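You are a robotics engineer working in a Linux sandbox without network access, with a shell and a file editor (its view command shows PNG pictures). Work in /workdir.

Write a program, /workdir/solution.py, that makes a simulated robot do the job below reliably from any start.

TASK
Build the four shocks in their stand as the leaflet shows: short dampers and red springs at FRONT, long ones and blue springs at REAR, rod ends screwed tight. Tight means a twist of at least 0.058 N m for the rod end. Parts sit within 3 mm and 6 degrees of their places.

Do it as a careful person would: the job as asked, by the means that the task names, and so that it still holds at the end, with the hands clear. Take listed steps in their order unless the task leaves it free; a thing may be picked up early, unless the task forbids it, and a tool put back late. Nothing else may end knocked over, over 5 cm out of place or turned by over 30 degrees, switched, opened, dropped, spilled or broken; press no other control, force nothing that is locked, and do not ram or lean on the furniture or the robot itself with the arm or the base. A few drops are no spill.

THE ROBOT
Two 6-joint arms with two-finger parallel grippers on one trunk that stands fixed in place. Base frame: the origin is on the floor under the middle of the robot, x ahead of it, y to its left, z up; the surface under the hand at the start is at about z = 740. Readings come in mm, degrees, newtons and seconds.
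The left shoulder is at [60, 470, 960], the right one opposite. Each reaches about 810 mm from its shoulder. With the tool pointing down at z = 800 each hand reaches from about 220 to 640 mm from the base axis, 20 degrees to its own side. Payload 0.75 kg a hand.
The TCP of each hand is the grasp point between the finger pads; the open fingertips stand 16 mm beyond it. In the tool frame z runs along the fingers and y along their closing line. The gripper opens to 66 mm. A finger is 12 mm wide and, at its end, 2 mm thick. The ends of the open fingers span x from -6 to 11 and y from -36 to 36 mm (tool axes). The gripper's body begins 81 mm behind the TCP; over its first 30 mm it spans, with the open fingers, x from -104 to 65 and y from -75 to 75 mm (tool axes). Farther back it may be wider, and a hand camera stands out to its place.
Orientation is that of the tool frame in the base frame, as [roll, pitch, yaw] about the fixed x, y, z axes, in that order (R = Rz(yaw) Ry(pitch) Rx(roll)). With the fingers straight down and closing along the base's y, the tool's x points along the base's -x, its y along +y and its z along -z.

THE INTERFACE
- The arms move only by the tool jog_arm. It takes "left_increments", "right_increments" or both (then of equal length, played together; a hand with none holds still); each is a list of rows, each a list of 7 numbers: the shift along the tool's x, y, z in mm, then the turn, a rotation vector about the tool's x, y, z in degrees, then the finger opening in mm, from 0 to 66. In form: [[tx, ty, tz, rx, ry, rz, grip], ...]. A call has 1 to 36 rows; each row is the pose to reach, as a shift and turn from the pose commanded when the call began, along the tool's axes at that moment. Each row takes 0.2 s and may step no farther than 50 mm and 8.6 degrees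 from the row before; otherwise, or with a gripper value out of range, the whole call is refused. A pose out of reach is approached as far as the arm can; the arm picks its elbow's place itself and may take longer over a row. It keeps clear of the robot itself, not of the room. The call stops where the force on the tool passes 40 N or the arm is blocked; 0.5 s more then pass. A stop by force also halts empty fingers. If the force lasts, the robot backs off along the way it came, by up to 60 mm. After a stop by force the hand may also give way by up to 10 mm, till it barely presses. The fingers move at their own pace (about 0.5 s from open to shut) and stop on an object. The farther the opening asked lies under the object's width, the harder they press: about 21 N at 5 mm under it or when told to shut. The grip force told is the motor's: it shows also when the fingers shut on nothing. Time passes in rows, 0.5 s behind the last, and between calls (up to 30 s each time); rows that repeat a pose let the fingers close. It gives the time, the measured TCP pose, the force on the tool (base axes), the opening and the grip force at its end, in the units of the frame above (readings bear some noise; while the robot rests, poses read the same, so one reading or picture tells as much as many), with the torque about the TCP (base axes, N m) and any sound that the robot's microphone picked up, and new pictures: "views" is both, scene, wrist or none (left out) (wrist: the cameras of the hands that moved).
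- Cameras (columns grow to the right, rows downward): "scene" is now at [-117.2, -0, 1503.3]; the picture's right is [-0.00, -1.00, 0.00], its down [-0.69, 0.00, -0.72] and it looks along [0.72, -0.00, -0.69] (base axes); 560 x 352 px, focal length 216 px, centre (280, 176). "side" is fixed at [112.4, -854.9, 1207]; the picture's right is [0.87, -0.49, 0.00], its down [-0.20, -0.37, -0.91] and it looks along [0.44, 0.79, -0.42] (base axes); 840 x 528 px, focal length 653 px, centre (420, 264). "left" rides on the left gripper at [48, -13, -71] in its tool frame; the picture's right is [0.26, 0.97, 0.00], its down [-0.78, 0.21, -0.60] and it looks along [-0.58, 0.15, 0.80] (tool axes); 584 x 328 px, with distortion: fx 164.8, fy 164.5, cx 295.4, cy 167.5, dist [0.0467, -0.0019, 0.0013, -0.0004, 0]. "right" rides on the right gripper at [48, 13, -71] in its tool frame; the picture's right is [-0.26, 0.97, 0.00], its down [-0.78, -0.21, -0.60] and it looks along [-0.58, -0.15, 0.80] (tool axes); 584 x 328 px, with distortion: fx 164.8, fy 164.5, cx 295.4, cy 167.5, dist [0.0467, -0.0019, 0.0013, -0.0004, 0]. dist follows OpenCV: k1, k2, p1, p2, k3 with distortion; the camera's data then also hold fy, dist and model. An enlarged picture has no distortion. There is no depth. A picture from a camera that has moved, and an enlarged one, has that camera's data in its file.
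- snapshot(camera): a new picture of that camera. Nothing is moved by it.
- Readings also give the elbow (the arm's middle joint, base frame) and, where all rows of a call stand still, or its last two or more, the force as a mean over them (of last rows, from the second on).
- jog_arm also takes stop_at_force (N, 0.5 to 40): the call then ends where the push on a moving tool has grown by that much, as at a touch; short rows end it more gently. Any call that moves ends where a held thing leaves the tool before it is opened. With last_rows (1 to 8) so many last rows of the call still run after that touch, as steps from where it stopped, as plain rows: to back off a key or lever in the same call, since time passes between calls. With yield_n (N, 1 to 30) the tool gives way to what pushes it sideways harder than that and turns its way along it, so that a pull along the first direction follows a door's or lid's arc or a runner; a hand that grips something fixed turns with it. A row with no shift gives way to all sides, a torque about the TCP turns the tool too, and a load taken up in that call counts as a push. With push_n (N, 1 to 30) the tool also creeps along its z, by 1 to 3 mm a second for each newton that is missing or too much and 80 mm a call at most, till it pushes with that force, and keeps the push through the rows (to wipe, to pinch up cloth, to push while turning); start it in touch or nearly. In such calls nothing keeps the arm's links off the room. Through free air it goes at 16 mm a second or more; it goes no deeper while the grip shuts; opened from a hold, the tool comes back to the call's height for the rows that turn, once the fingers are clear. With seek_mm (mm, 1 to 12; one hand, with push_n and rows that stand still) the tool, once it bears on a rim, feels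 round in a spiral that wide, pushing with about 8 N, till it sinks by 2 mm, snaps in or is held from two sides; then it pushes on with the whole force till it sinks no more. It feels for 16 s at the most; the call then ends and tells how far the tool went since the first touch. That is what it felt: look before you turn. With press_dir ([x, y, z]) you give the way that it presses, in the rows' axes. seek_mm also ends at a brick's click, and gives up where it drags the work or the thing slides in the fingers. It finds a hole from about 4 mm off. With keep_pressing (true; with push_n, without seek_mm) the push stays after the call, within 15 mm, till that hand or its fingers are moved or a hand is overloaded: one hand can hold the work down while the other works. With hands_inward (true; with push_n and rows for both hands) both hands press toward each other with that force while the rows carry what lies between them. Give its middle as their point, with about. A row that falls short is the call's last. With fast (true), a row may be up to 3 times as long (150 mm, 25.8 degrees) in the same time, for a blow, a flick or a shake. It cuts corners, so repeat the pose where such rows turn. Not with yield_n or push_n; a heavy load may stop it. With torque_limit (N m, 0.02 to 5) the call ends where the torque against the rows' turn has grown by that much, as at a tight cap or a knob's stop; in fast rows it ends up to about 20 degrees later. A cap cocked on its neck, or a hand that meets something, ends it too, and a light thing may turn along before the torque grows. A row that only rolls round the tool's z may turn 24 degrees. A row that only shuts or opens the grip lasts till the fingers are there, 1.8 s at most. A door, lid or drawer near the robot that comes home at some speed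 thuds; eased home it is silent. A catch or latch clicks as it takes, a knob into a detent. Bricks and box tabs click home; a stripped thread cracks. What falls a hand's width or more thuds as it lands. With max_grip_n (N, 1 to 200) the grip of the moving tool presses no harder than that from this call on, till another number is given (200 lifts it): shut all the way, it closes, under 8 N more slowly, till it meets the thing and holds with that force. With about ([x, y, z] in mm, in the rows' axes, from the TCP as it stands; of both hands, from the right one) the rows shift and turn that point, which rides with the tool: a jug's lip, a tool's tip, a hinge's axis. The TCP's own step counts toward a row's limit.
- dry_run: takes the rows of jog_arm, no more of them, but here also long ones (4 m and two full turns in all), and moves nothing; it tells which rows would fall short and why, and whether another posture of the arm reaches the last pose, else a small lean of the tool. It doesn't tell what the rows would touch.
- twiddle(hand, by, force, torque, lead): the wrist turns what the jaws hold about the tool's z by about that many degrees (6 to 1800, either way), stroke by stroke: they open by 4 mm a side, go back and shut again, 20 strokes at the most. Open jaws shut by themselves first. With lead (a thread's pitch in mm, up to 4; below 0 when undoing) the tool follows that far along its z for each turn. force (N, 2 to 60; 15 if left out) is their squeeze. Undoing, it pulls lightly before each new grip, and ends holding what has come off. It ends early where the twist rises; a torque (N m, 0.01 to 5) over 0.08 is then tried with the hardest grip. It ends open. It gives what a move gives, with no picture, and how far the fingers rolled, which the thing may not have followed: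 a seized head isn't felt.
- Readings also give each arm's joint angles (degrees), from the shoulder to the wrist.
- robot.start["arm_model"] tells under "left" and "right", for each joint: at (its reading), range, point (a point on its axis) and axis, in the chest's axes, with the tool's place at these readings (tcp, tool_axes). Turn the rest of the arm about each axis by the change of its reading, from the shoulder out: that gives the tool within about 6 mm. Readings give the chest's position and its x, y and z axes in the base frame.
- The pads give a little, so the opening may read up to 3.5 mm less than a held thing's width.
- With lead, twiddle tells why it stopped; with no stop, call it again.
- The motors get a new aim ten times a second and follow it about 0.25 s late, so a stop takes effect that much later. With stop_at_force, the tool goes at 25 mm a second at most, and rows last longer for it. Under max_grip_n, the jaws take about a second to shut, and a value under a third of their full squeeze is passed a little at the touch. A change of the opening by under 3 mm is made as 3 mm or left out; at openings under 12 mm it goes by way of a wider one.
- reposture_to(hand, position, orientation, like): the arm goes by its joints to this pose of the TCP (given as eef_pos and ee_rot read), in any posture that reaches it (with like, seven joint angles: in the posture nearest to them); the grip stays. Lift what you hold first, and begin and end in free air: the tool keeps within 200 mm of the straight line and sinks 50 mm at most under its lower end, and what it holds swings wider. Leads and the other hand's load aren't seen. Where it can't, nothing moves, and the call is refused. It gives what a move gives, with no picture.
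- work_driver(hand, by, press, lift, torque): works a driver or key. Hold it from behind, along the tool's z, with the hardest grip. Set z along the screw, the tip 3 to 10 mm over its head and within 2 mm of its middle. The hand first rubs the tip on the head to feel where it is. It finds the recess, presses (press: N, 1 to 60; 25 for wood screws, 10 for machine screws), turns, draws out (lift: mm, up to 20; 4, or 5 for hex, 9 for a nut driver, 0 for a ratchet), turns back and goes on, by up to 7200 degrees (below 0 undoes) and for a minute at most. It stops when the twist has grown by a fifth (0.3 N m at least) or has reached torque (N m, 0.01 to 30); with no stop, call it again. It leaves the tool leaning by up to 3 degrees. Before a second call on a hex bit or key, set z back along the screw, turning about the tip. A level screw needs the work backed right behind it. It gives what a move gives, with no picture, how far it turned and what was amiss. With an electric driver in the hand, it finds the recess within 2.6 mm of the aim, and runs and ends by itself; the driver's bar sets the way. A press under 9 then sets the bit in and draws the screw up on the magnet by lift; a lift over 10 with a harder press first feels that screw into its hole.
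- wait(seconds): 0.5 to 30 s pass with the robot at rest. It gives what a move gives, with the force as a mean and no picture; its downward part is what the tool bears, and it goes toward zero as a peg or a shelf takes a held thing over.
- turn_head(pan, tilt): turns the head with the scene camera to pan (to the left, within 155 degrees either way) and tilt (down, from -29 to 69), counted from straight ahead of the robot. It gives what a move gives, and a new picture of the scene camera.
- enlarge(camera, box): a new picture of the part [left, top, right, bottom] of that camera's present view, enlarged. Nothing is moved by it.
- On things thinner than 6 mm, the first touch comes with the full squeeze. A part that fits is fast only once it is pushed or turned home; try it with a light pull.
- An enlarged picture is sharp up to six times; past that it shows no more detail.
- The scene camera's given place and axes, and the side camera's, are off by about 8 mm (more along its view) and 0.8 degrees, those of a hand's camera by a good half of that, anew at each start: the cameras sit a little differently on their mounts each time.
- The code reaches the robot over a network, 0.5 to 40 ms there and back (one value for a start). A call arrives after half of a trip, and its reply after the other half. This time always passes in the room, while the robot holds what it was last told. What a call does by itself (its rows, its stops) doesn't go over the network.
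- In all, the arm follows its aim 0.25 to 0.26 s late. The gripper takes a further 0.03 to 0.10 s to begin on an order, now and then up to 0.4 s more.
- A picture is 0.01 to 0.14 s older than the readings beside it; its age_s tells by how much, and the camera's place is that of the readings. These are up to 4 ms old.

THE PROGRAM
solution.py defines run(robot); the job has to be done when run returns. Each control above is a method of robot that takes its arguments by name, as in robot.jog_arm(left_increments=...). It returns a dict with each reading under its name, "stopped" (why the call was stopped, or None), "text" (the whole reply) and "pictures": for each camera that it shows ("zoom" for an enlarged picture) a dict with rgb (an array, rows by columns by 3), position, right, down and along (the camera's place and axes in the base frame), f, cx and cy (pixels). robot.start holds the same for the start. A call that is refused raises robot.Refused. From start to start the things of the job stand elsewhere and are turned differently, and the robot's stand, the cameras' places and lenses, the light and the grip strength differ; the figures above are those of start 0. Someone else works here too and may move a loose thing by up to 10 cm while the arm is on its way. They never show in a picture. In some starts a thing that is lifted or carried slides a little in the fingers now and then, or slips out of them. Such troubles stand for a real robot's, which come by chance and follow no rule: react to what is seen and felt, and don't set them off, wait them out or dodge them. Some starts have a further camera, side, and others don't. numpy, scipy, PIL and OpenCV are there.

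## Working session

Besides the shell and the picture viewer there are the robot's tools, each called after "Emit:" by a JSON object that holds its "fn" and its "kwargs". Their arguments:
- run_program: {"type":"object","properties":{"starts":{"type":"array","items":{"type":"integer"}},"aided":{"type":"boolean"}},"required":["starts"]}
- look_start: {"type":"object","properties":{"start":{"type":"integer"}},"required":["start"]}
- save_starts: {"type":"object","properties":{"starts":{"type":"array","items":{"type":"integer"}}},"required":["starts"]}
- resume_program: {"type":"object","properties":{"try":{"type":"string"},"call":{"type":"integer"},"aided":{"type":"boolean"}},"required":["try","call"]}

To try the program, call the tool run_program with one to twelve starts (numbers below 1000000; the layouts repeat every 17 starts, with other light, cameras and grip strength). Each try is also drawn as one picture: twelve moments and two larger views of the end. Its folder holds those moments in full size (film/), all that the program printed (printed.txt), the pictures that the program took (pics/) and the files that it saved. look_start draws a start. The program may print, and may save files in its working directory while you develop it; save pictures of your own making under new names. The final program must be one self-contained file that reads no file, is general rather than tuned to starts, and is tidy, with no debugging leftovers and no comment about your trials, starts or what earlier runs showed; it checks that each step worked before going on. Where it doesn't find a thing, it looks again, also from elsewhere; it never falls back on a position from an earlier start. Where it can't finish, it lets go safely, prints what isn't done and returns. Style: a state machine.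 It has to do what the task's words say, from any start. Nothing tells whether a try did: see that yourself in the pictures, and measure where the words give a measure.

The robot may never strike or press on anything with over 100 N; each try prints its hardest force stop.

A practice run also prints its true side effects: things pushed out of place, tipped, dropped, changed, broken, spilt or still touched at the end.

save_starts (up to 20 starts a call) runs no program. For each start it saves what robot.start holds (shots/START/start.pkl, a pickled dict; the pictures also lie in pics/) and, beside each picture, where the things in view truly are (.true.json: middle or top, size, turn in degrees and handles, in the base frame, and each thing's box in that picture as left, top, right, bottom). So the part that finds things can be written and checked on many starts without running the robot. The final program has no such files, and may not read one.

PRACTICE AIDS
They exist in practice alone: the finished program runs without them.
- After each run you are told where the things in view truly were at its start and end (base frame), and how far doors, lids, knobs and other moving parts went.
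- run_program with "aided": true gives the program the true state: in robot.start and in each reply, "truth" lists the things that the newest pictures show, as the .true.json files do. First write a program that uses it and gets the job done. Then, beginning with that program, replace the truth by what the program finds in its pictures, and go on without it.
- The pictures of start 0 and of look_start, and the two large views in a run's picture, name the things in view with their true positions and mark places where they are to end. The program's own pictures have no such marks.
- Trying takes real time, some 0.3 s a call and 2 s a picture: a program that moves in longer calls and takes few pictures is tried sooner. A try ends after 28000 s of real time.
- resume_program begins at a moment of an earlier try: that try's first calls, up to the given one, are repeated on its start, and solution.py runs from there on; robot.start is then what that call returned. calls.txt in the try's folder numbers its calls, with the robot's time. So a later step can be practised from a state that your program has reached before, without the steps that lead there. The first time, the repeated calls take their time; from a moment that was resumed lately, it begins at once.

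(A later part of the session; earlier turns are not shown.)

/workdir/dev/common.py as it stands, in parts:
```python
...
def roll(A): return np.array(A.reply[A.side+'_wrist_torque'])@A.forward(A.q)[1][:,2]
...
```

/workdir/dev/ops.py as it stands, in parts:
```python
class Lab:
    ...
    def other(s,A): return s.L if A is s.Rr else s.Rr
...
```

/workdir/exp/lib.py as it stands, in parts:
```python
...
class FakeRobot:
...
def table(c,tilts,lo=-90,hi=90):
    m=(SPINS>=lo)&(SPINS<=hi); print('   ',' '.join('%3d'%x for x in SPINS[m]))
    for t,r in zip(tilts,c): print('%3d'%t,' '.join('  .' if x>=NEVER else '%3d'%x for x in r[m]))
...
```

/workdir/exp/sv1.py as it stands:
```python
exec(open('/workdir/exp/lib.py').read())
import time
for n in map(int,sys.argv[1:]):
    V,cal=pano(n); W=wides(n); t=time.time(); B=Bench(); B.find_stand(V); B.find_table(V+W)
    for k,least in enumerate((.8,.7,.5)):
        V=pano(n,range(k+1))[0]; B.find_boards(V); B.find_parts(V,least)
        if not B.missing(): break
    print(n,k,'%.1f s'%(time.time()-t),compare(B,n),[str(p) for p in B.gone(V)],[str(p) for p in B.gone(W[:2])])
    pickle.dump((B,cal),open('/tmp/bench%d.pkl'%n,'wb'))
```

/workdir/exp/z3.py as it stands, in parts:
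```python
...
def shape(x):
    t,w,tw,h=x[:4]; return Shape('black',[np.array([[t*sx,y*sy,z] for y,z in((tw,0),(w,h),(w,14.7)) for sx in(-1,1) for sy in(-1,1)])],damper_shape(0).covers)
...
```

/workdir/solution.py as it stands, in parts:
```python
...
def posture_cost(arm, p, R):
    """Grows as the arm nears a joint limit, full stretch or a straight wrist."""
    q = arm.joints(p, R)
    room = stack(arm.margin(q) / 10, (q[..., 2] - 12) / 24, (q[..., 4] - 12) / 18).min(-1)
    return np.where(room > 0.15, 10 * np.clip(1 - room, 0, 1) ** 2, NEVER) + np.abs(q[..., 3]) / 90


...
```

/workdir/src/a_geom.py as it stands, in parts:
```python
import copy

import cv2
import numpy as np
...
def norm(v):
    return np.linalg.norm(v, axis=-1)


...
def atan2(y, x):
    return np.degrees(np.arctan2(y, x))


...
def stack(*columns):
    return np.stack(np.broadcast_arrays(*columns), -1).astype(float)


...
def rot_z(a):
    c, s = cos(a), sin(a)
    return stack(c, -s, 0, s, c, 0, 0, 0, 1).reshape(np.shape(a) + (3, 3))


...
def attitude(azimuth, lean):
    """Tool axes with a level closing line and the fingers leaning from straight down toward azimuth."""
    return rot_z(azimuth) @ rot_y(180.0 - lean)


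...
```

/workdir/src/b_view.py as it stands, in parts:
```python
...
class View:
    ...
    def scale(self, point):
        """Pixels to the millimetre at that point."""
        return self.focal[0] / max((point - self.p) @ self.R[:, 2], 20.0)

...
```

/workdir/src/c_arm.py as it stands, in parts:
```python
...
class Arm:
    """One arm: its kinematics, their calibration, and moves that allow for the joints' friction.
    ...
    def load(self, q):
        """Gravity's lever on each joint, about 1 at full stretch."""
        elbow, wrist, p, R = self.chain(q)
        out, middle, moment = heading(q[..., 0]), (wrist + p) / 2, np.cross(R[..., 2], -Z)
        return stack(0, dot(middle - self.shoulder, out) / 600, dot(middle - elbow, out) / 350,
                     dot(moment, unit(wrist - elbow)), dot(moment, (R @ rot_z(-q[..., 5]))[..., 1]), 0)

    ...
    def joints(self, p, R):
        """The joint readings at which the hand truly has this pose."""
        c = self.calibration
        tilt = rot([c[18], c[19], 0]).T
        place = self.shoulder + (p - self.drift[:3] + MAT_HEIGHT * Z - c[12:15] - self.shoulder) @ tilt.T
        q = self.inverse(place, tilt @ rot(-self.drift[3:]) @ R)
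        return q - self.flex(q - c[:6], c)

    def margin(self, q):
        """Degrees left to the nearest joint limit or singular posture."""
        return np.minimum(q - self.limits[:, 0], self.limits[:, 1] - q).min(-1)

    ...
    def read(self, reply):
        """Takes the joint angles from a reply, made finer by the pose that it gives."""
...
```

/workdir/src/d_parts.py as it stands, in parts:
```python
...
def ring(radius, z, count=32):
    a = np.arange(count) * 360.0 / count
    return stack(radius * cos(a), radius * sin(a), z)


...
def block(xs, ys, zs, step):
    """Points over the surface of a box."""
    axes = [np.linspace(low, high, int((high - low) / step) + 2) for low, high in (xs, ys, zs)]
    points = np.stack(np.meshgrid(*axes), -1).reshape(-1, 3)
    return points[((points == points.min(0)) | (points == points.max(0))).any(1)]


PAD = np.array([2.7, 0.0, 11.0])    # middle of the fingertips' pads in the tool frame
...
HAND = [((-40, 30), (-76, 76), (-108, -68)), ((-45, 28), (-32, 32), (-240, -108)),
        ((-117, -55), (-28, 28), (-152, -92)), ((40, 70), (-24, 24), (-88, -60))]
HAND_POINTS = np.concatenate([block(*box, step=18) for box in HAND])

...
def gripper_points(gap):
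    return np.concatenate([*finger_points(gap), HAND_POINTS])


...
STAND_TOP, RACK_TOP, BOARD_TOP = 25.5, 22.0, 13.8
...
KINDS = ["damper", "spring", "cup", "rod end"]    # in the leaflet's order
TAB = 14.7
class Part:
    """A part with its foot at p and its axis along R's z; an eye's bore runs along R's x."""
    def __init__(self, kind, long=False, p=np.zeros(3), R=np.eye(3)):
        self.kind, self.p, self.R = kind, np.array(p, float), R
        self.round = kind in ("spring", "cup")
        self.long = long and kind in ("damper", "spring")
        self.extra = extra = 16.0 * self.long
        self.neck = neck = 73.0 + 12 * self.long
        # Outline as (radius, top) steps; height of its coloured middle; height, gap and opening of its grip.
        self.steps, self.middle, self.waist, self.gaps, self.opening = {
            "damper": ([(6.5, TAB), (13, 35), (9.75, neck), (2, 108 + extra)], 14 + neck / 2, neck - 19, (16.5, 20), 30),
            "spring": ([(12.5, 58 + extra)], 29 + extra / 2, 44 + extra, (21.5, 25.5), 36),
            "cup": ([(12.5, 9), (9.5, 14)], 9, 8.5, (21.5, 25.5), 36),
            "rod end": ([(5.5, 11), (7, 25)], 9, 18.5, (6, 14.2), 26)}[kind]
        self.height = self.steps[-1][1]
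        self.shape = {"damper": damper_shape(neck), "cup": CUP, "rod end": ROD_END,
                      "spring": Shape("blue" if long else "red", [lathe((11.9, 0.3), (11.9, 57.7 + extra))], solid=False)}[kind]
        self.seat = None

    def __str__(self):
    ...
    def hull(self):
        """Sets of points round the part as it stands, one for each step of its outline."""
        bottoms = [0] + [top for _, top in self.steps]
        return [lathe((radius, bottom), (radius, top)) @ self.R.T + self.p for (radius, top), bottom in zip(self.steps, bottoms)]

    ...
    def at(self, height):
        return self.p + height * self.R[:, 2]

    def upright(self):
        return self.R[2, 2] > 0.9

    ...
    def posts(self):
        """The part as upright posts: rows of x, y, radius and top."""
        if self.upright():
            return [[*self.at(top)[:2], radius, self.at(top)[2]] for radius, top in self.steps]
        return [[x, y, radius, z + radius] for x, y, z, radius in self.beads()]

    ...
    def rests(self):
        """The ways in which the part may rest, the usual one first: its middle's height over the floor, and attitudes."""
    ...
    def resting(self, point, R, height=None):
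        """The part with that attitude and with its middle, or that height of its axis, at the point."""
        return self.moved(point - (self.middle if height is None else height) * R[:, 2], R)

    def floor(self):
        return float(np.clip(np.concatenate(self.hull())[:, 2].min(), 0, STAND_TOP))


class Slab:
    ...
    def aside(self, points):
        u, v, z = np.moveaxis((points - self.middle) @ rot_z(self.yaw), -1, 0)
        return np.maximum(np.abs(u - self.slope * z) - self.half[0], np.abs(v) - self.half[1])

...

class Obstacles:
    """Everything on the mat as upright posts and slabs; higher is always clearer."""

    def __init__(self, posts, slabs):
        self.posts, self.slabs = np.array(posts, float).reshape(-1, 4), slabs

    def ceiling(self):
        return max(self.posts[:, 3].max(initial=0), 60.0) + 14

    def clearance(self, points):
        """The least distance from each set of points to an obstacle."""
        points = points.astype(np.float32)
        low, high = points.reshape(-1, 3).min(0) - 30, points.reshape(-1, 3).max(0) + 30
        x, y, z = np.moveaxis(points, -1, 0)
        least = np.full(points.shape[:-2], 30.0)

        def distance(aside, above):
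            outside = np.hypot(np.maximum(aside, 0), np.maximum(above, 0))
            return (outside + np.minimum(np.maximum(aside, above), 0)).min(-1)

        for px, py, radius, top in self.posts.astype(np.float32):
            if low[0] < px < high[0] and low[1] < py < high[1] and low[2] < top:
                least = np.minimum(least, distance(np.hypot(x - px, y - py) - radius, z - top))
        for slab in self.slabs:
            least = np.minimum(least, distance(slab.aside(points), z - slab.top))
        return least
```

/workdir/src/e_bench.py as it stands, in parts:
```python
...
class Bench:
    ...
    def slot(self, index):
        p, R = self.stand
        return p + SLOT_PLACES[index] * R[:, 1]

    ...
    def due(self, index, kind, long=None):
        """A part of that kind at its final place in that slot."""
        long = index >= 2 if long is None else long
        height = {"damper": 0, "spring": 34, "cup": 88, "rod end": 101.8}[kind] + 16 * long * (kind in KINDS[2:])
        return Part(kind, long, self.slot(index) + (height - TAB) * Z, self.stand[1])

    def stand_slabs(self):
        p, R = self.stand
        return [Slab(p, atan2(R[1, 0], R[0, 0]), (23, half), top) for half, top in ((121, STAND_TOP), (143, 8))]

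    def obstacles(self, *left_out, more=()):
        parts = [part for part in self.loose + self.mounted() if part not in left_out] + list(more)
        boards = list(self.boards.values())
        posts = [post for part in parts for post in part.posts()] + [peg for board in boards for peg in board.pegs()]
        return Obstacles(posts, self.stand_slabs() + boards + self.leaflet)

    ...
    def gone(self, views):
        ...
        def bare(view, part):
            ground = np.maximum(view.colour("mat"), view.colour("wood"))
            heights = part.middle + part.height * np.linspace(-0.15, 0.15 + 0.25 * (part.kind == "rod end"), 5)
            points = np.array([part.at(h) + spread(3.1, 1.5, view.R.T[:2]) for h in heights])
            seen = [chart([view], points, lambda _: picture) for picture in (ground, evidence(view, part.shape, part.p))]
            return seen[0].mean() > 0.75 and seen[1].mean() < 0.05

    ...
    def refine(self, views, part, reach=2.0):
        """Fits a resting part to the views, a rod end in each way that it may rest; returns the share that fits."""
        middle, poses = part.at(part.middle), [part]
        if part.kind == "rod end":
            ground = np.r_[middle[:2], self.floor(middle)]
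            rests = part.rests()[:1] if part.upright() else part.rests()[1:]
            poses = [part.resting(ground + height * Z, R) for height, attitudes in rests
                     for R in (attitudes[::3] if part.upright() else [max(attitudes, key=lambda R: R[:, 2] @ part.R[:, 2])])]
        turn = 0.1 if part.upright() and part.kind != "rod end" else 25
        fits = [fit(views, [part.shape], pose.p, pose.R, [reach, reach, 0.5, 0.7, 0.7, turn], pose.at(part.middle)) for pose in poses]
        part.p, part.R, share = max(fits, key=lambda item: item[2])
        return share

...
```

```bash
cd /workdir && python3 - <<'E'
s=open('src/e_bench.py').read()
s=s.replace("            return seen[0].mean() > 0.75 and seen[1].mean() < 0.05","            return part.radius * view.scale(part.p) > 3 and seen[0].mean() > 0.75 and seen[1].mean() < 0.05")
s=s.replace('''        return Part(kind, long, self.slot(index) + (height - TAB) * Z, self.stand[1])
''','''        return Part(kind, long, self.slot(index) + (height - TAB) * Z, self.stand[1])

    def wanting(self, part):
        """The slots that still lack a part of that sort."""
        return [index for index, shock in enumerate(self.shocks)
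                if len(shock) <= KINDS.index(part.kind) and str(self.due(index, part.kind)) == str(part)]

    def parked(self, index):
        """The loose damper that waits in that slot, if any."""
        return next((part for part in self.loose if part.kind == "damper" and norm((part.p - self.slot(index))[:2]) < 6), None)
''')
open('src/e_bench.py','w').write(s)
s=open('src/d_parts.py').read()
s=s.replace("        self.height = self.steps[-1][1]\n","        self.height, self.radius = self.steps[-1][1], max(self.steps)[0]\n")
s=s.replace('''        self.seat = None
''','''        self.seat, self.examined, self.fetched, self.failures = None, False, 0, 0
''')
s=s.replace('''HAND_POINTS = np.concatenate([block(*box, step=18) for box in HAND])''','''HAND_POINTS = np.concatenate([block(*box, step=24) for box in HAND])''')
s=s.replace('''    def clearance(self, points):
        """The least distance from each set of points to an obstacle."""''','''    def clearance(self, points, floor=0.0):
        """The least distance from each set of points to an obstacle that rises above the floor."""''')
s=s.replace('''        for slab in self.slabs:
            least = np.minimum(least, distance(slab.aside(points), z - slab.top))''','''        for slab in self.slabs:
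            if max(floor + 3, low[2]) < slab.top and slab.aside((low + high) / 2 * [1, 1, 0]) < norm(high - low) / 2:
                least = np.minimum(least, distance(slab.aside(points), z - slab.top))''')
open('src/d_parts.py','w').write(s)
s=open('src/a_geom.py').read()
s=s.replace("import copy\n","import copy\nfrom collections import namedtuple\n",1)
open('src/a_geom.py','w').write(s)
E
cat > src/f_plan.py <<'E'
# ---------------------------------------------------------------- planning

TILTS = np.arange(-150.0, 151.0, 5.0)     # of the fingers against a part's axis
SPINS = np.arange(-180.0, 180.0, 7.5)     # of the fingers round it
STROKE = 97.5
SPOTS = stack(np.array([290.0, 355.0, 420.0])[:, None], np.arange(-280.0, 281.0, 70.0), 0).reshape(-1, 3)
NEVER = 1000.0

# One pick and place: the tool's attitude in the part's frame, the part as it is to end, and its slot if any.
Hop = namedtuple("Hop", "cost arm part grasp goal slot")


def pads_at(point, R, floor=0.0):
    """The TCP that puts the pads at the point, or higher where the fingertips would touch the floor."""
    dip = 5 * np.abs(R[..., 2, 2]) + 5.3 * np.abs(R[..., 2, 0])
    return point + np.maximum(floor + 0.8 + dip - point[2], 0)[..., None] * Z - R @ PAD


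def posture_cost(arm, p, R):
    """Grows as the arm nears a joint limit, full stretch or a straight wrist."""
    q = arm.joints(p, R)
    room = stack(arm.margin(q) / 10, (q[..., 2] - 12) / 24, (q[..., 4] - 12) / 18).min(-1)
    return np.where(room > 0.15, 10 * np.clip(1 - room, 0, 1) ** 2, NEVER) + np.abs(q[..., 3]) / 90


def access_cost(arm, obstacles, p, R, gap, floor):
    """Cost of coming straight down to each pose from over the obstacles and working there with that opening."""
    cost = posture_cost(arm, p, R)
    for lift in np.linspace(0, max(obstacles.ceiling() - floor, 20), 4)[1:]:
        fit = cost < NEVER
        cost[fit] = np.maximum(cost[fit], posture_cost(arm, p[fit] + lift * Z, R[fit]))
    fit, hand, floor = cost < NEVER, gripper_points(gap), min(floor, STAND_TOP)
    if fit.any():
        points = hand @ R[fit].mT + p[fit][:, None]
        room = np.minimum(obstacles.clearance(points, floor), (points[..., 2] + np.where(hand[:, 2] > -10, 7, -1) - floor).min(1))
        cost[fit] += np.where(room > 1.0, 14 * np.clip(1 - room / 8, 0, 1) ** 2, NEVER)
    return cost


def grasps(part):
    """The tool's attitudes in the part's frame, by tilt and spin; a rod end is held by its rim or by its faces."""
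    return attitude(SPINS[::12] if part.kind == "rod end" else SPINS, TILTS[:, None])


def alike(part, cost):
    """For each grasp, the least cost among the grasps that hold the part in the same way."""
    if part.round:
        return np.broadcast_to(cost.min(-1, keepdims=True), cost.shape)
    return np.minimum(cost, np.roll(cost, cost.shape[-1] // 2, -1))


def hold_costs(arm, obstacles, part, attitudes=None):
    """Cost, by attitude and grasp, of working on the part where it is; the attitudes turn it round its waist."""
    tools = (part.R[None] if attitudes is None else attitudes)[:, None, None] @ grasps(part)
    usable = (np.abs(tools[..., 2, 1]) < 0.1) & (tools[..., 2, 2] < -0.3)
    cost = np.full(usable.shape, NEVER)
    if usable.any():
        _, first, index = np.unique(np.round(tools[usable].reshape(-1, 9) @ np.sqrt(np.arange(2, 11)) ** 3, 5), True, True)
        R, floor = tools[usable][first], part.floor()
        cost[usable] = access_cost(arm, obstacles, pads_at(part.at(part.waist), R, floor), R, part.opening, floor)[index]
    return cost


def slot_costs(arm, obstacles, part):
    """Attitudes of a part at its place in the stand, and the cost of each grasp; a rod end needs room for a stroke."""
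    attitudes = rot_z(SPINS) if part.kind == "rod end" else part.R[None]
    cost = hold_costs(arm, obstacles, part, attitudes)
    if part.kind == "rod end":
        sweep = np.array([np.roll(cost, k, 0) for k in range(int(STROKE / 7.5) + 1)])
        cost = 0.7 * sweep.max(0) + 0.3 * sweep.mean(0) + NEVER * (sweep.max(0) >= NEVER) + [0, 25, 0, 25]
    if part.kind == "damper":
        cost = np.max([np.roll(cost, k, -1) for k in (-1, 0, 1)], 0)
    backward = np.where((TILTS < -20) & (part.kind == "damper"), 25, NEVER)
    return attitudes, cost + np.where(TILTS < 15, backward, ((TILTS - 32) / 14) ** 2)[:, None]


class Planner:
    """Chooses the next pick and place, by way of free slots or of the mat where one grasp does not do."""

    def __init__(self, arms, bench):
        self.arms, self.bench, self.memo = arms, bench, {}

    def remembered(self, function, *arguments):
        key = function.__name__, *map(str, arguments)
        if key not in self.memo:
            self.memo[key] = function(*arguments)
        return self.memo[key]

    def surroundings(self, part, later):
        """The obstacles without that part; if later, with the shocks as they will stand when it is due."""
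        kinds = KINDS[:KINDS.index(part.kind) + 1 - (part.kind == "rod end")] * later
        return self.bench.obstacles(part, more=[self.bench.due(index, kind) for index in range(4) for kind in kinds if kind != part.kind])

    def slot_options(self, part, index):
        """The poses of the part in that slot, the slot's number, and the cost by arm, pose and grasp."""
        goal = self.bench.due(index, part.kind, part.long if part.kind == "damper" else None)
        tables = [slot_costs(arm, self.surroundings(part, True), goal) for arm in self.arms]
        return [(goal, R, index) for R in tables[0][0]], np.array([cost for _, cost in tables])

    def stations(self, part, upright):
        """Places where the part may wait, like slot_options."""
        bench = self.bench
        if part.kind == "damper":
            free = [index for index in range(4) if not bench.shocks[index] and not bench.parked(index)]
            return [self.remembered(self.slot_options, part, index) for index in free]
        obstacles, options = self.surroundings(Part(part.kind, part.long), True), []
        for spot in SPOTS:
            if min(norm((other.p - spot)[:2]) for other in bench.loose) < 55 or obstacles.clearance(ring(22, 5) + spot) < 25:
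                continue
            for height, attitudes in part.rests()[:1 if upright else None]:
                goal = part.resting(spot + height * Z, attitudes[0])
                goal.p[:2] += (spot - goal.at(part.waist))[:2]
                options.append(([(goal, R, None) for R in attitudes], np.array([hold_costs(arm, obstacles, goal, attitudes) for arm in self.arms])))
        return options

    def route(self, part, fetch=False, later=False):
        """The first hop of the part's cheapest way into the stand; if fetch, a hop to a place where it can wait."""
        bench, hop_cost = self.bench, 25 if part.kind == "damper" else 12
        options = [self.remembered(self.slot_options, part, index) for index in bench.wanting(part) if bench.parked(index) in (None, part)]
        if not options:
            return Hop(NEVER, *[None] * 5)
        grip = np.array([0, 3, 0, 3]) * (part.kind == "rod end") if part.kind == "rod end" else 0
        start = np.array([hold_costs(arm, self.surroundings(part, later), part)[0] for arm in self.arms]) + grip
        places, costs = sum((item[0] for item in options), []), np.concatenate([item[1] for item in options], 1)
        onward = alike(part, costs.min(1))
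        options = self.remembered(self.stations, part, part.upright()) if fetch or (start + onward).min() > hop_cost + 3 else []
        if options:
            waiting = np.concatenate([item[1] for item in options], 1)
            for _ in range(3):
                value = (waiting + grip + onward[:, None]).min((0, 2, 3))
                via = waiting + (value + hop_cost)[:, None, None]
                onward = np.minimum(onward, alike(part, via.min(1)))
            places, costs = places + sum((item[0] for item in options), []), np.concatenate([costs + NEVER * fetch, via], 1)
        elif fetch:
            return Hop(NEVER, *[None] * 5)
        total = start + alike(part, costs.min(1))
        side, tilt, spin = np.unravel_index(total.argmin(), total.shape)
        same = alike(part, np.arange(total.shape[-1]) != spin) == 0
        place, turned = np.unravel_index(np.where(same, costs[side, :, tilt], np.inf).argmin(), costs[side, :, tilt].shape)
        (goal, R, slot), held = places[place], grasps(part)[tilt]
        goal = goal.resting(goal.at(part.waist), R @ held[turned] @ held[spin].T, part.waist)
        return Hop(total.min(), self.arms[side], part, held[spin], goal, slot)

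    def next_hop(self, kind):
        """The next hop towards mounting a part of that kind, or None."""
        bench = self.bench
        movable = [part for part in bench.loose if part.failures < 6]
        spare = [part for part in movable if part.kind != "damper" and part.fetched < 2]
        if kind == "damper":
            for part in spare:
                if bench.stand_slabs()[0].aside(part.p) < 190 and part.p[0] > bench.stand[0][0] - 50 and not part.fetched:
                    hop, worst = self.route(part, fetch=True), self.route(part, later=True).cost
                    if hop.cost < min(worst, NEVER):
                        return hop
        due = [part for part in movable if part.kind == kind]
        if kind == "damper" and any(part.long for part in due):
            due = [part for part in due if part.long or bench.parked(0) or bench.parked(1)]
        hops = [self.route(part) for part in due]
        hop = min(hops, key=lambda hop: hop.cost + 10 * hop.part.failures if hop.part else NEVER, default=None)
        if hop and hop.cost < NEVER:
            return hop
        goals = due + [bench.due(index, kind) for part in due for index in bench.wanting(part)]
        for distance, part in sorted(((min(part.distance(goal) for goal in goals if goal is not part), part) for part in spare if goals), key=lambda item: item[0]):
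            hop = self.route(part, fetch=True)
            if distance < 110 and hop.cost < NEVER:
                return hop
        return None
E
cat > exp/pl1.py <<'E'
exec(open('/workdir/exp/lib.py').read())
import time
def desc(h):
    tool=h.part.R@h.grasp; t2=h.goal.R@h.grasp
    f=lambda R:'%d/%d'%(round(atan2(-R[0,1],R[1,1])),round(atan2(R[2,0]*-1,-R[2,2])))
    return '%s%s(%d,%d)%s %s>%s %s c%.0f'%({'damper':'d','spring':'s','cup':'c','rod end':'e'}[h.part.kind].upper() if h.part.long else {'damper':'d','spring':'s','cup':'c','rod end':'e'}[h.part.kind],'' if h.part.upright() else '_',*h.part.p[:2],h.arm.side[0].upper(),f(tool),f(t2),'#%d'%h.slot if h.slot is not None else '(%d,%d)'%tuple(h.goal.at(h.goal.waist)[:2]),h.cost)
for n in map(int,sys.argv[1:]):
    B,cal=pickle.load(open('/tmp/bench%d.pkl'%n,'rb')); r=FakeRobot(n); arms=[Arm(r,'right'),Arm(r,'left')]
    for A,c in zip(arms,cal): A.calibration=c
    t=time.time(); out=[]
    for k in range(45):
        left=[len(s) for s in B.shocks]
        if min(left)==4: break
        kind=KINDS[min(left)]; h=Planner(arms,B).next_hop(kind)
        if h is None: out.append('STUCK %s'%[(str(p),p.p.round()) for p in B.loose if p.kind==kind]); break
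        out.append(desc(h)); P=h.part; P.p,P.R=h.goal.p,h.goal.R; P.fetched+=P.kind!=kind
        if h.slot is not None and h.slot in B.wanting(P): B.loose.remove(P); B.shocks[h.slot].append(P)
    print(n,len(out),'%.0fs'%(time.time()-t),' | '.join(out))
E
python3 exp/sv1.py 0 1 2 3 4 5 6 7 8 >/dev/null; python3 exp/pl1.py 0 3
```

```text
0 20 165s c(553,-74)R 0/20>-98/20 (290,-140) c20 | D(595,143)L -60/45>-60/45 #2 c6 | D(596,239)L -53/35>-52/35 #1 c28 | d(596,191)L -30/30>-30/30 #0 c0 | D(505,-21)R 53/25>53/25 #3 c1 | d(596,286)L -82/40>-82/40 #1 c7 | s(359,242)L 173/29>-45/30 #0 c0 | s(484,224)L -142/39>-15/40 #1 c1 | S(400,164)L -158/45>-52/45 #2 c2 | S(509,155)L 128/-5>-45/-5 (290,140) c12 | S(290,140)R 68/30>30/30 #3 c0 | c(290,-140)L -68/30>-45/30 #0 c1 | c(481,-480)R 157/29>38/30 #2 c1 | c(305,-264)R -165/30>38/30 #3 c1 | c(446,-56)L -30/36>-45/35 #1 c2 | e(545,-288)R -1/21>83/20 #3 c1 | e(549,-330)R 6/26>90/25 #2 c9 | e(553,-372)R 17/15>60/15 (290,70) c15 | e(290,70)L 60/40>8/40 #0 c3 | STUCK [('rod end', array([ 586., -487.,    6.]))]
3 19 194s D(603,199)L -61/45>-60/45 #2 c7 | D(605,295)L -53/35>-53/35 #1 c41 | d(604,247)L -31/30>-30/30 #0 c0 | D(555,28)R 7/55>7/55 #3 c6 | d(606,343)L -23/30>-23/30 #1 c7 | s(503,310)L -157/29>-38/30 #0 c0 | S(425,101)R 60/35>30/35 #2 c0 | s(645,128)L -45/40>-15/40 #1 c1 | S(468,249)L 75/60>-23/60 #3 c11 | c(517,-365)R 172/30>37/30 #3 c1 | c(495,50)L -22/31>-38/30 #0 c2 | c(389,-128)R 180/34>45/35 #2 c2 | c(711,-238)R -165/-35>30/-35 (355,-140) c14 | c(355,-140)L -60/35>-38/35 #1 c1 | e(573,-175)R -163/-25>30/-25 (290,-210) c15 | e(290,-210)R -150/40>90/40 #3 c2 | e_(629,-421)R -112/-40>-45/55 (355,-140) c24 | e(355,-140)L -45/40>8/40 #0 c5 | STUCK [('rod end', array([ 641., -291.,   20.])), ('rod end', array([ 585., -197.,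   20.]))]
```

```bash
cd /workdir && python3 - <<'E'
exec(open('/workdir/exp/lib.py').read())
import cProfile,pstats
n=0;B,cal=pickle.load(open('/tmp/bench%d.pkl'%n,'rb')); r=FakeRobot(n); arms=[Arm(r,'right'),Arm(r,'left')]
for A,c in zip(arms,cal): A.calibration=c
print(arms[0].limits)
P=[p for p in B.loose if p.kind=='rod end' and not p.upright()][0]
pr=cProfile.Profile(); pr.enable(); h=Planner(arms,B).route(P); pr.disable(); print(h.cost)
pstats.Stats(pr).sort_stats('tottime').print_stats(8)
print(P.p,P.R)
c=hold_costs(arms[0],B.obstacles(P),P)[0]; print([(TILTS[t],s,round(c[t,s])) for t,s in zip(*np.nonzero(c<NEVER))])
E
```

```text
[[-175.    175.  ]
 [ -92.78   81.22]
 [   4.    166.78]
 [-175.    175.  ]
 [   2.    126.  ]
 [-175.    175.  ]]
23.991483312152333
         763672 function calls in 9.249 seconds

   Ordered by: internal time
   List reduced from 188 to 8 due to restriction <8>

   ncalls  tottime  percall  cumtime  percall filename:lineno(function)
     3918    3.514    0.001    3.673    0.001 <string>:910(distance)
      127    2.752    0.022    8.161    0.064 <string>:903(clearance)
    10821    1.045    0.000    1.045    0.000 {method 'reduce' of 'numpy.ufunc' objects}
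     1069    0.811    0.001    0.877    0.001 <string>:882(aside)
      124    0.261    0.002    9.036    0.073 <string>:1272(access_cost)
      124    0.062    0.000    9.168    0.074 <string>:1298(hold_costs)


[ 585.82 -486.65    5.78] [[ 0.04 -0.85 -0.52]
 [-0.06 -0.52  0.85]
 [-1.    0.   -0.07]]
[(np.float64(-125.0), np.int64(0), 5), (np.float64(-120.0), np.int64(0), 1), (np.float64(-115.0), np.int64(0), 0), (np.float64(-110.0), np.int64(0), 0), (np.float64(-105.0), np.int64(0), 0), (np.float64(-100.0), np.int64(0), 0), (np.float64(-95.0), np.int64(0), 0), (np.float64(-90.0), np.int64(0), 0), (np.float64(-85.0), np.int64(0), 0), (np.float64(-80.0), np.int64(0), 0), (np.float64(-75.0), np.int64(0), 0), (np.float64(-70.0), np.int64(0), 1), (np.float64(-65.0), np.int64(0), 9), (np.float64(-60.0), np.int64(0), 10), (np.float64(-55.0), np.int64(0), 10), (np.float64(55.0), np.int64(2), 6), (np.float64(60.0), np.int64(2), 2), (np.float64(65.0), np.int64(2), 1), (np.float64(70.0), np.int64(2), 0), (np.float64(75.0), np.int64(2), 0), (np.float64(80.0), np.int64(2), 0), (np.float64(85.0), np.int64(2), 0), (np.float64(90.0), np.int64(2), 0), (np.float64(95.0), np.int64(2), 0), (np.float64(100.0), np.int64(2), 0), (np.float64(105.0), np.int64(2), 0), (np.float64(110.0), np.int64(2), 0), (np.float64(115.0), np.int64(2), 0), (np.float64(120.0), np.int64(2), 1), (np.float64(125.0), np.int64(2), 3)]
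```

```bash
cd /workdir && python3 - <<'E'
s=open('src/d_parts.py').read()
a=s.index("class Obstacles:")
s=s[:a]+'''class Obstacles:
    """Everything on the mat as upright posts and slabs; higher is always clearer."""

    ROOM = 12.0
    TILES = stack(np.arange(5.0, 1000, 10)[:, None], np.arange(-795.0, 800, 10), 0)

    def __init__(self, posts, slabs):
        self.posts, self.slabs = np.array(posts, float).reshape(-1, 4), slabs
        self.tops = np.full(self.TILES.shape[:2], -np.inf)
        for x, y, radius, top in self.posts:
            low, high = (self.tile(np.array([x, y]) + sign * (radius + self.ROOM)) for sign in (-1, 1))
            area = self.tops[low[0]:high[0] + 1, low[1]:high[1] + 1]
            np.maximum(area, top, out=area)
        for slab in slabs:
            self.tops = np.maximum(self.tops, np.where(slab.aside(self.TILES) < self.ROOM + 7, slab.top, -np.inf))

    def tile(self, xy):
        return np.clip((xy + [0, 800]) // 10, 0, np.array(self.tops.shape) - 1).astype(int)

    def ceiling(self):
        return max(self.posts[:, 3].max(initial=0), 60.0) + 14

    def clearance(self, points, floor=0.0):
        """The least distance, up to ROOM, from each set of points to an obstacle that rises above the floor."""
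        def distance(aside, above):
            return np.hypot(np.maximum(aside, 0), np.maximum(above, 0)) + np.minimum(np.maximum(aside, above), 0)

        tile = self.tile(points[..., :2])
        close = points[..., 2] < self.tops[tile[..., 0], tile[..., 1]] + self.ROOM
        near, least = points[close], np.full(close.shape, self.ROOM)
        room = np.full(len(near), self.ROOM)
        for x, y, radius, top in self.posts:
            some = np.flatnonzero((np.abs(near[:, 0] - x) < radius + self.ROOM) & (np.abs(near[:, 1] - y) < radius + self.ROOM))
            room[some] = np.minimum(room[some], distance(norm(near[some, :2] - [x, y]) - radius, near[some, 2] - top))
        for slab in self.slabs:
            if slab.top > floor + 3:
                room = np.minimum(room, distance(slab.aside(near), near[:, 2] - slab.top))
        least[close] = room
        return least.min(-1)
'''
open('src/d_parts.py','w').write(s)
s=open('src/f_plan.py').read()
s=s.replace("obstacles.clearance(ring(22, 5) + spot) < 25","obstacles.clearance(ring(36, 5) + spot) < 10")
s=s.replace("+ np.abs(q[..., 3]) / 90","+ np.abs(q[..., 3]) / 90 + np.abs(q[..., 5]) / 120")
open('src/f_plan.py','w').write(s)
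s=open('src/e_bench.py').read()
s=s.replace("[reach, reach, 0.5, 0.7, 0.7, turn]","[reach, reach, 0.5, 0.05, 0.05, turn]")
open('src/e_bench.py','w').write(s)
E
python3 exp/sv1.py 0 1 2 3 4 5 6 7 8 >/dev/null; python3 - <<'E'
exec(open('/workdir/exp/lib.py').read())
import time
for n in (0,3,5):
    B,cal=pickle.load(open('/tmp/bench%d.pkl'%n,'rb')); r=FakeRobot(n); arms=[Arm(r,'right'),Arm(r,'left')]
    for A,c in zip(arms,cal): A.calibration=c
    P=[p for p in B.loose if p.kind=='rod end' and not p.upright()]
    t=time.time(); P and Planner(arms,B).route(P[0]); print(n,B.stand[0],time.time()-t)
    B.loose=[]
    for i in range(4):
        out=[]
        for others in ([],[j for j in range(4) if j<i],[j for j in range(4) if j>i],[j for j in range(4) if j!=i]):
            O=B.obstacles(more=[B.due(j,k) for j in range(4) for k in KINDS[:3]]+[B.due(j,'rod end') for j in others])
            for A in arms:
                c=slot_costs(A,O,B.due(i,'rod end'))[1][...,2]; m,t=np.unravel_index(c.argmin(),c.shape); out.append('%s %.0f(%d/%d)'%(A.side[0],c.min(),SPINS[m],TILTS[t]) if c.min()<NEVER else A.side[0]+' -')
            out.append('|')
        print(i,*out)
E
```

```text
0 [505.26 -49.77  25.89] 1.482346534729004
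0 r - l 2(7/40) | r - l 2(7/40) | r - l 3(7/40) | r - l 3(7/40) |
1 r 4(97/40) l - | r 4(97/40) l - | r - l - | r - l - |
2 r 1(90/30) l - | r 1(90/30) l - | r 1(90/35) l - | r 1(90/35) l - |
3 r 1(82/30) l - | r 1(82/30) l - | r 1(82/30) l - | r 1(82/30) l - |
3 [555.25   0.27  25.78] 1.8627283573150635
0 r - l 3(7/40) | r - l 3(7/40) | r - l 5(7/45) | r - l 5(7/45) |
1 r - l - | r - l - | r - l - | r - l - |
2 r - l - | r - l - | r - l - | r - l - |
3 r 3(90/40) l - | r 5(90/40) l - | r 3(90/40) l - | r 5(90/40) l - |
5 [505.3  100.33  25.76] 1.6689300537109375e-06
0 r - l 1(15/30) | r - l 1(15/30) | r - l 1(15/30) | r - l 1(15/30) |
1 r - l 1(7/30) | r - l 1(7/30) | r - l 1(7/30) | r - l 1(7/30) |
2 r - l 1(7/35) | r - l 1(7/35) | r - l 1(7/35) | r - l 1(7/35) |
3 r - l 6(0/40) | r - l 7(0/45) | r - l 6(0/40) | r - l 7(0/45) |
```

```bash
cd /workdir && python3 - <<'E'
exec(open('/workdir/exp/lib.py').read())
n=3
B,cal=pickle.load(open('/tmp/bench%d.pkl'%n,'rb')); r=FakeRobot(n); arms=[Arm(r,'right'),Arm(r,'left')]
for A,c in zip(arms,cal): A.calibration=c
B.loose=[]; print(cal[0][:6],cal[0][12:15],cal[1][:6],cal[1][12:15])
for i,A in ((2,arms[0]),(1,arms[1])):
    O=B.obstacles(more=[B.due(j,k) for j in range(4) for k in KINDS[:3]])
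    c=hold_costs(A,O,B.due(i,'rod end'),rot_z(SPINS))[...,2].T; m=(TILTS>=25)&(TILTS<=70); table(c[m],TILTS[m],-30-75*(i==1),105-75*(i==1))
    P=B.due(i,'rod end'); R=attitude(SPINS[None],TILTS[m][:,None]); table(posture_cost(A,pads_at(P.at(18.5),R),R),TILTS[m],-30-75*(i==1),105-75*(i==1))
E
```

```text
[-0.13 -0.03 -0.18  0.43  1.48 -4.9 ] [4.3  0.15 1.  ] [-0.76  0.12 -0.19  2.57 -1.39 -1.68] [-3.37 -1.06  1.29]
    -30 -22 -15  -7   0   7  15  22  30  37  45  52  60  67  75  82  90  97 105
 25   .   .   .   .   .   .   .   .   .   .   .   .   .   .   .   .   .   .   .
 30   .   .   .   .   .   .   .   .   .   .   .   .   .   .   .   .   .   .   .
 35   .   .   .   .   .   .   .   3   1   0   0   1   2   6   .   .   .   .   .
 40   .   .   .   .   .   4   1   0   0   0   0   0   0   0   3   .   .   .   .
 45   .   .   .   .   4   1   0   0   1   2   2   1   0   0   0   3   .   .   .
 50   .   .   .   7   1   1   1   1   5   .   .   6   2   1   1   1   5   .   .
 55   .   .   .   2   1   1   1   3   .   .   .   .   4   1   1   1   1   .   .
 60   .   .   .   1   1   1   1   4   .   .   .   .   5   1   1   1   1   6   .
 65   .   .   5   1   1   1   2   3   .   .   .   .   4   1   1   1   1   3   .
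 70   .   .   3   1   1   2   2   2   .   .   .   .   3   2   2   1   1   2   .
    -30 -22 -15  -7   0   7  15  22  30  37  45  52  60  67  75  82  90  97 105
 25   .   .   .   .   .   .   4   2   1   0   0   1   2   4   .   .   .   .   .
 30   .   .   .   .   6   1   0   0   0   0   0   0   0   0   1   4   .   .   .
 35   .   .   .   6   1   0   0   0   0   0   0   0   0   0   0   1   4   .   .
 40   .   .   .   2   0   0   0   0   0   0   0   0   0   0   0   0   1   .   .
 45   .   .   6   1   1   1   0   0   1   2   2   1   0   0   0   1   1   4   .
 50   .   .   3   1   1   1   1   1   5   .   .   6   2   1   1   1   1   2   .
 55   .   .   2   1   1   1   1   3   .   .   .   .   4   1   1   1   1   1   .
 60   .   .   1   1   1   1   1   4   .   .   .   .   5   1   1   1   1   1   .
 65   .   .   1   1   1   1   2   3   7   .   .   8   4   1   1   1   1   1   8
 70   .   .   1   1   1   2   2   2   4   6   6   4   2   2   2   1   1   1   .
    -105 -97 -90 -82 -75 -67 -60 -52 -45 -37 -30 -22 -15  -7   0   7  15  22  30
 25   .   .   .   .   .   .   .   .   .   .   .   .   .   .   .   .   .   .   .
 30   .   .   .   .   .   .   .   .   .   .   .   .   .   .   .   .   .   .   .
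 35   .   .   .   .   .   6   2   1   0   0   1   2   6   .   .   .   .   .   .
 40   .   .   .   .   3   0   0   0   0   0   0   0   0   3   .   .   .   .   .
 45   .   .   .   3   1   0   0   1   1   1   1   0   0   0   3   .   .   .   .
 50   .   .   6   1   1   1   1   4   .   .   4   1   1   1   1   6   .   .   .
 55   .   .   2   1   1   1   3   .   .   .   8   2   1   1   1   2   .   .   .
 60   .   .   1   1   1   1   3   .   .   .   8   3   1   1   1   1   .   .   .
 65   .   4   1   1   1   2   2   8   .   .   8   2   1   1   1   1   5   .   .
 70   .   2   1   1   2   2   2   7   .   .   7   2   2   2   1   1   3   .   .
    -105 -97 -90 -82 -75 -67 -60 -52 -45 -37 -30 -22 -15  -7   0   7  15  22  30
 25   .   .   .   .   .   5   3   1   1   1   1   3   5   .   .   .   .   .   .
 30   .   .   .   6   2   0   0   0   0   0   0   0   0   2   7   .   .   .   .
 35   .   .   7   1   0   0   0   0   0   0   0   0   0   0   1   .   .   .   .
 40   .   .   2   0   0   0   0   0   0   0   0   0   0   0   0   2   .   .   .
 45   .   7   1   1   1   0   0   1   1   1   1   0   0   0   1   1   8   .   .
 50   .   4   1   1   1   1   1   4   .   .   4   1   1   1   1   1   4   .   .
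 55   .   2   1   1   1   1   3   .   .   .   8   2   1   1   1   1   2   .   .
 60   .   2   1   1   1   1   3   9   .   .   8   3   1   1   1   1   2   .   .
 65   .   2   1   1   1   2   2   5   9   9   5   2   1   1   1   1   2   .   .
 70   .   2   1   1   2   2   2   3   7   4   3   2   2   2   1   1   3   .   .
```

```bash
cd /workdir && python3 - <<'E'
s=open('src/d_parts.py').read()
s=s.replace("return float(np.clip(np.concatenate(self.hull())[:, 2].min(), 0, STAND_TOP))","return max(np.concatenate(self.hull())[:, 2].min(), 0.0)")
open('src/d_parts.py','w').write(s)
s=open('src/f_plan.py').read()
s=s.replace("STROKE = 97.5","STROKE = 90.0")
open('src/f_plan.py','w').write(s)
s=open('exp/pl1.py').read()
s=s.replace("'%s%s(%d,%d)%s %s>%s %s c%.0f'","'%s%s(%d,%d)%s %s>%s%s c%.0f'").replace("    print(n,len(out),'%.0fs'%(time.time()-t),' | '.join(out))","    print(n,len(out),'%.0fs'%(time.time()-t),' | '.join(o for o in out if os.environ.get('ALL') or not o[-2]=='c'))")
open('exp/pl1.py','w').write(s)
E
(python3 exp/pl1.py 0 1 2 3 4 > /tmp/a.txt & python3 exp/pl1.py 5 6 7 8 > /tmp/b.txt; wait; cat /tmp/a.txt /tmp/b.txt)
```

```text
0 19 22s c(553,-74)R 0/20>60/20(355,70) c20 | D(596,239)L -53/35>-52/35#1 c30 | e_(585,-486)R 122/-40>-75/55(290,-140) c27
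1 19 21s e_(521,-232)R -49/-15>15/-15(290,0) c28 | D(597,340)L -62/35>-60/35#3 c14 | e_(307,4)L -165/-30>-23/65#1 c14 | e_(515,-325)R 87/5>45/5(355,-210) c33 | e_(341,-223)R 45/-40>-75/55(290,-140) c20
2 17 18s c(573,73)L 0/30>-68/30(290,-140) c15 | c(316,-309)R 37/0>60/0(290,-140) c14 | STUCK [('rod end', array([ 640., -144.,   19.])), ('rod end', array([ 632., -313.,    5.]))]
3 17 35s D(605,295)L -53/35>-53/35#1 c43 | S(468,249)L 75/60>-23/60#3 c11 | e_(629,-421)R -112/-40>-60/55(355,-140) c21 | STUCK [('rod end', array([ 641., -291.,   20.])), ('rod end', array([ 585., -197.,   20.]))]
4 23 22s c(561,25)L -7/30>-68/30(290,-140) c24 | e_(573,-73)R 70/30>105/30(355,-70) c31 | e_(587,-88)R 161/-30>30/-30(420,-280) c33 | D(564,352)L 89/40>-82/40#3 c11 | e(509,-241)R 41/-5>105/-5(290,-140) c13 | e_(404,-289)R 30/-40>-75/55(290,-140) c20 | e_(359,-87)R 105/-5>45/-5(355,-210) c32 | e_(341,-223)R 45/-40>-75/55(290,-140) c20
5 20 18s c(497,-60)R 83/20>45/20(420,-70) c14 | e(595,-259)R 24/10>105/10(290,-140) c14 | e(592,-217)R 22/15>120/15(420,-70) c14 | e(589,-175)R 13/20>120/20(420,-70) c14
6 18 43s e(692,-248)R 180/-35>15/-35(290,-140) c18 | D(585,337)L -53/25>-52/25#1 c34 | e_(566,-346)R -44/0>30/0(355,-280) c24 | e_(339,-289)R 30/-30>53/65#3 c11 | STUCK [('rod end', array([ 581., -176.,    6.])), ('rod end', array([ 713., -191.,   20.]))]
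7 14 22s c(595,-65)R 68/40>22/40#1 c11 | c(610,57)L -37/30>-38/30#0 c15 | STUCK [('rod end', array([651., -94.,   5.])), ('rod end', array([ 567., -239.,   19.])), ('rod end', array([ 555., -268.,   20.]))]
8 19 23s c(574,25)L -23/30>-68/30(290,-140) c20 | D(584,329)L -34/45>-22/45#3 c11 | e(567,-133)R 37/20>45/20(420,0) c16 | e_(619,-355)R -27/50>105/-45(290,-140) c27
```

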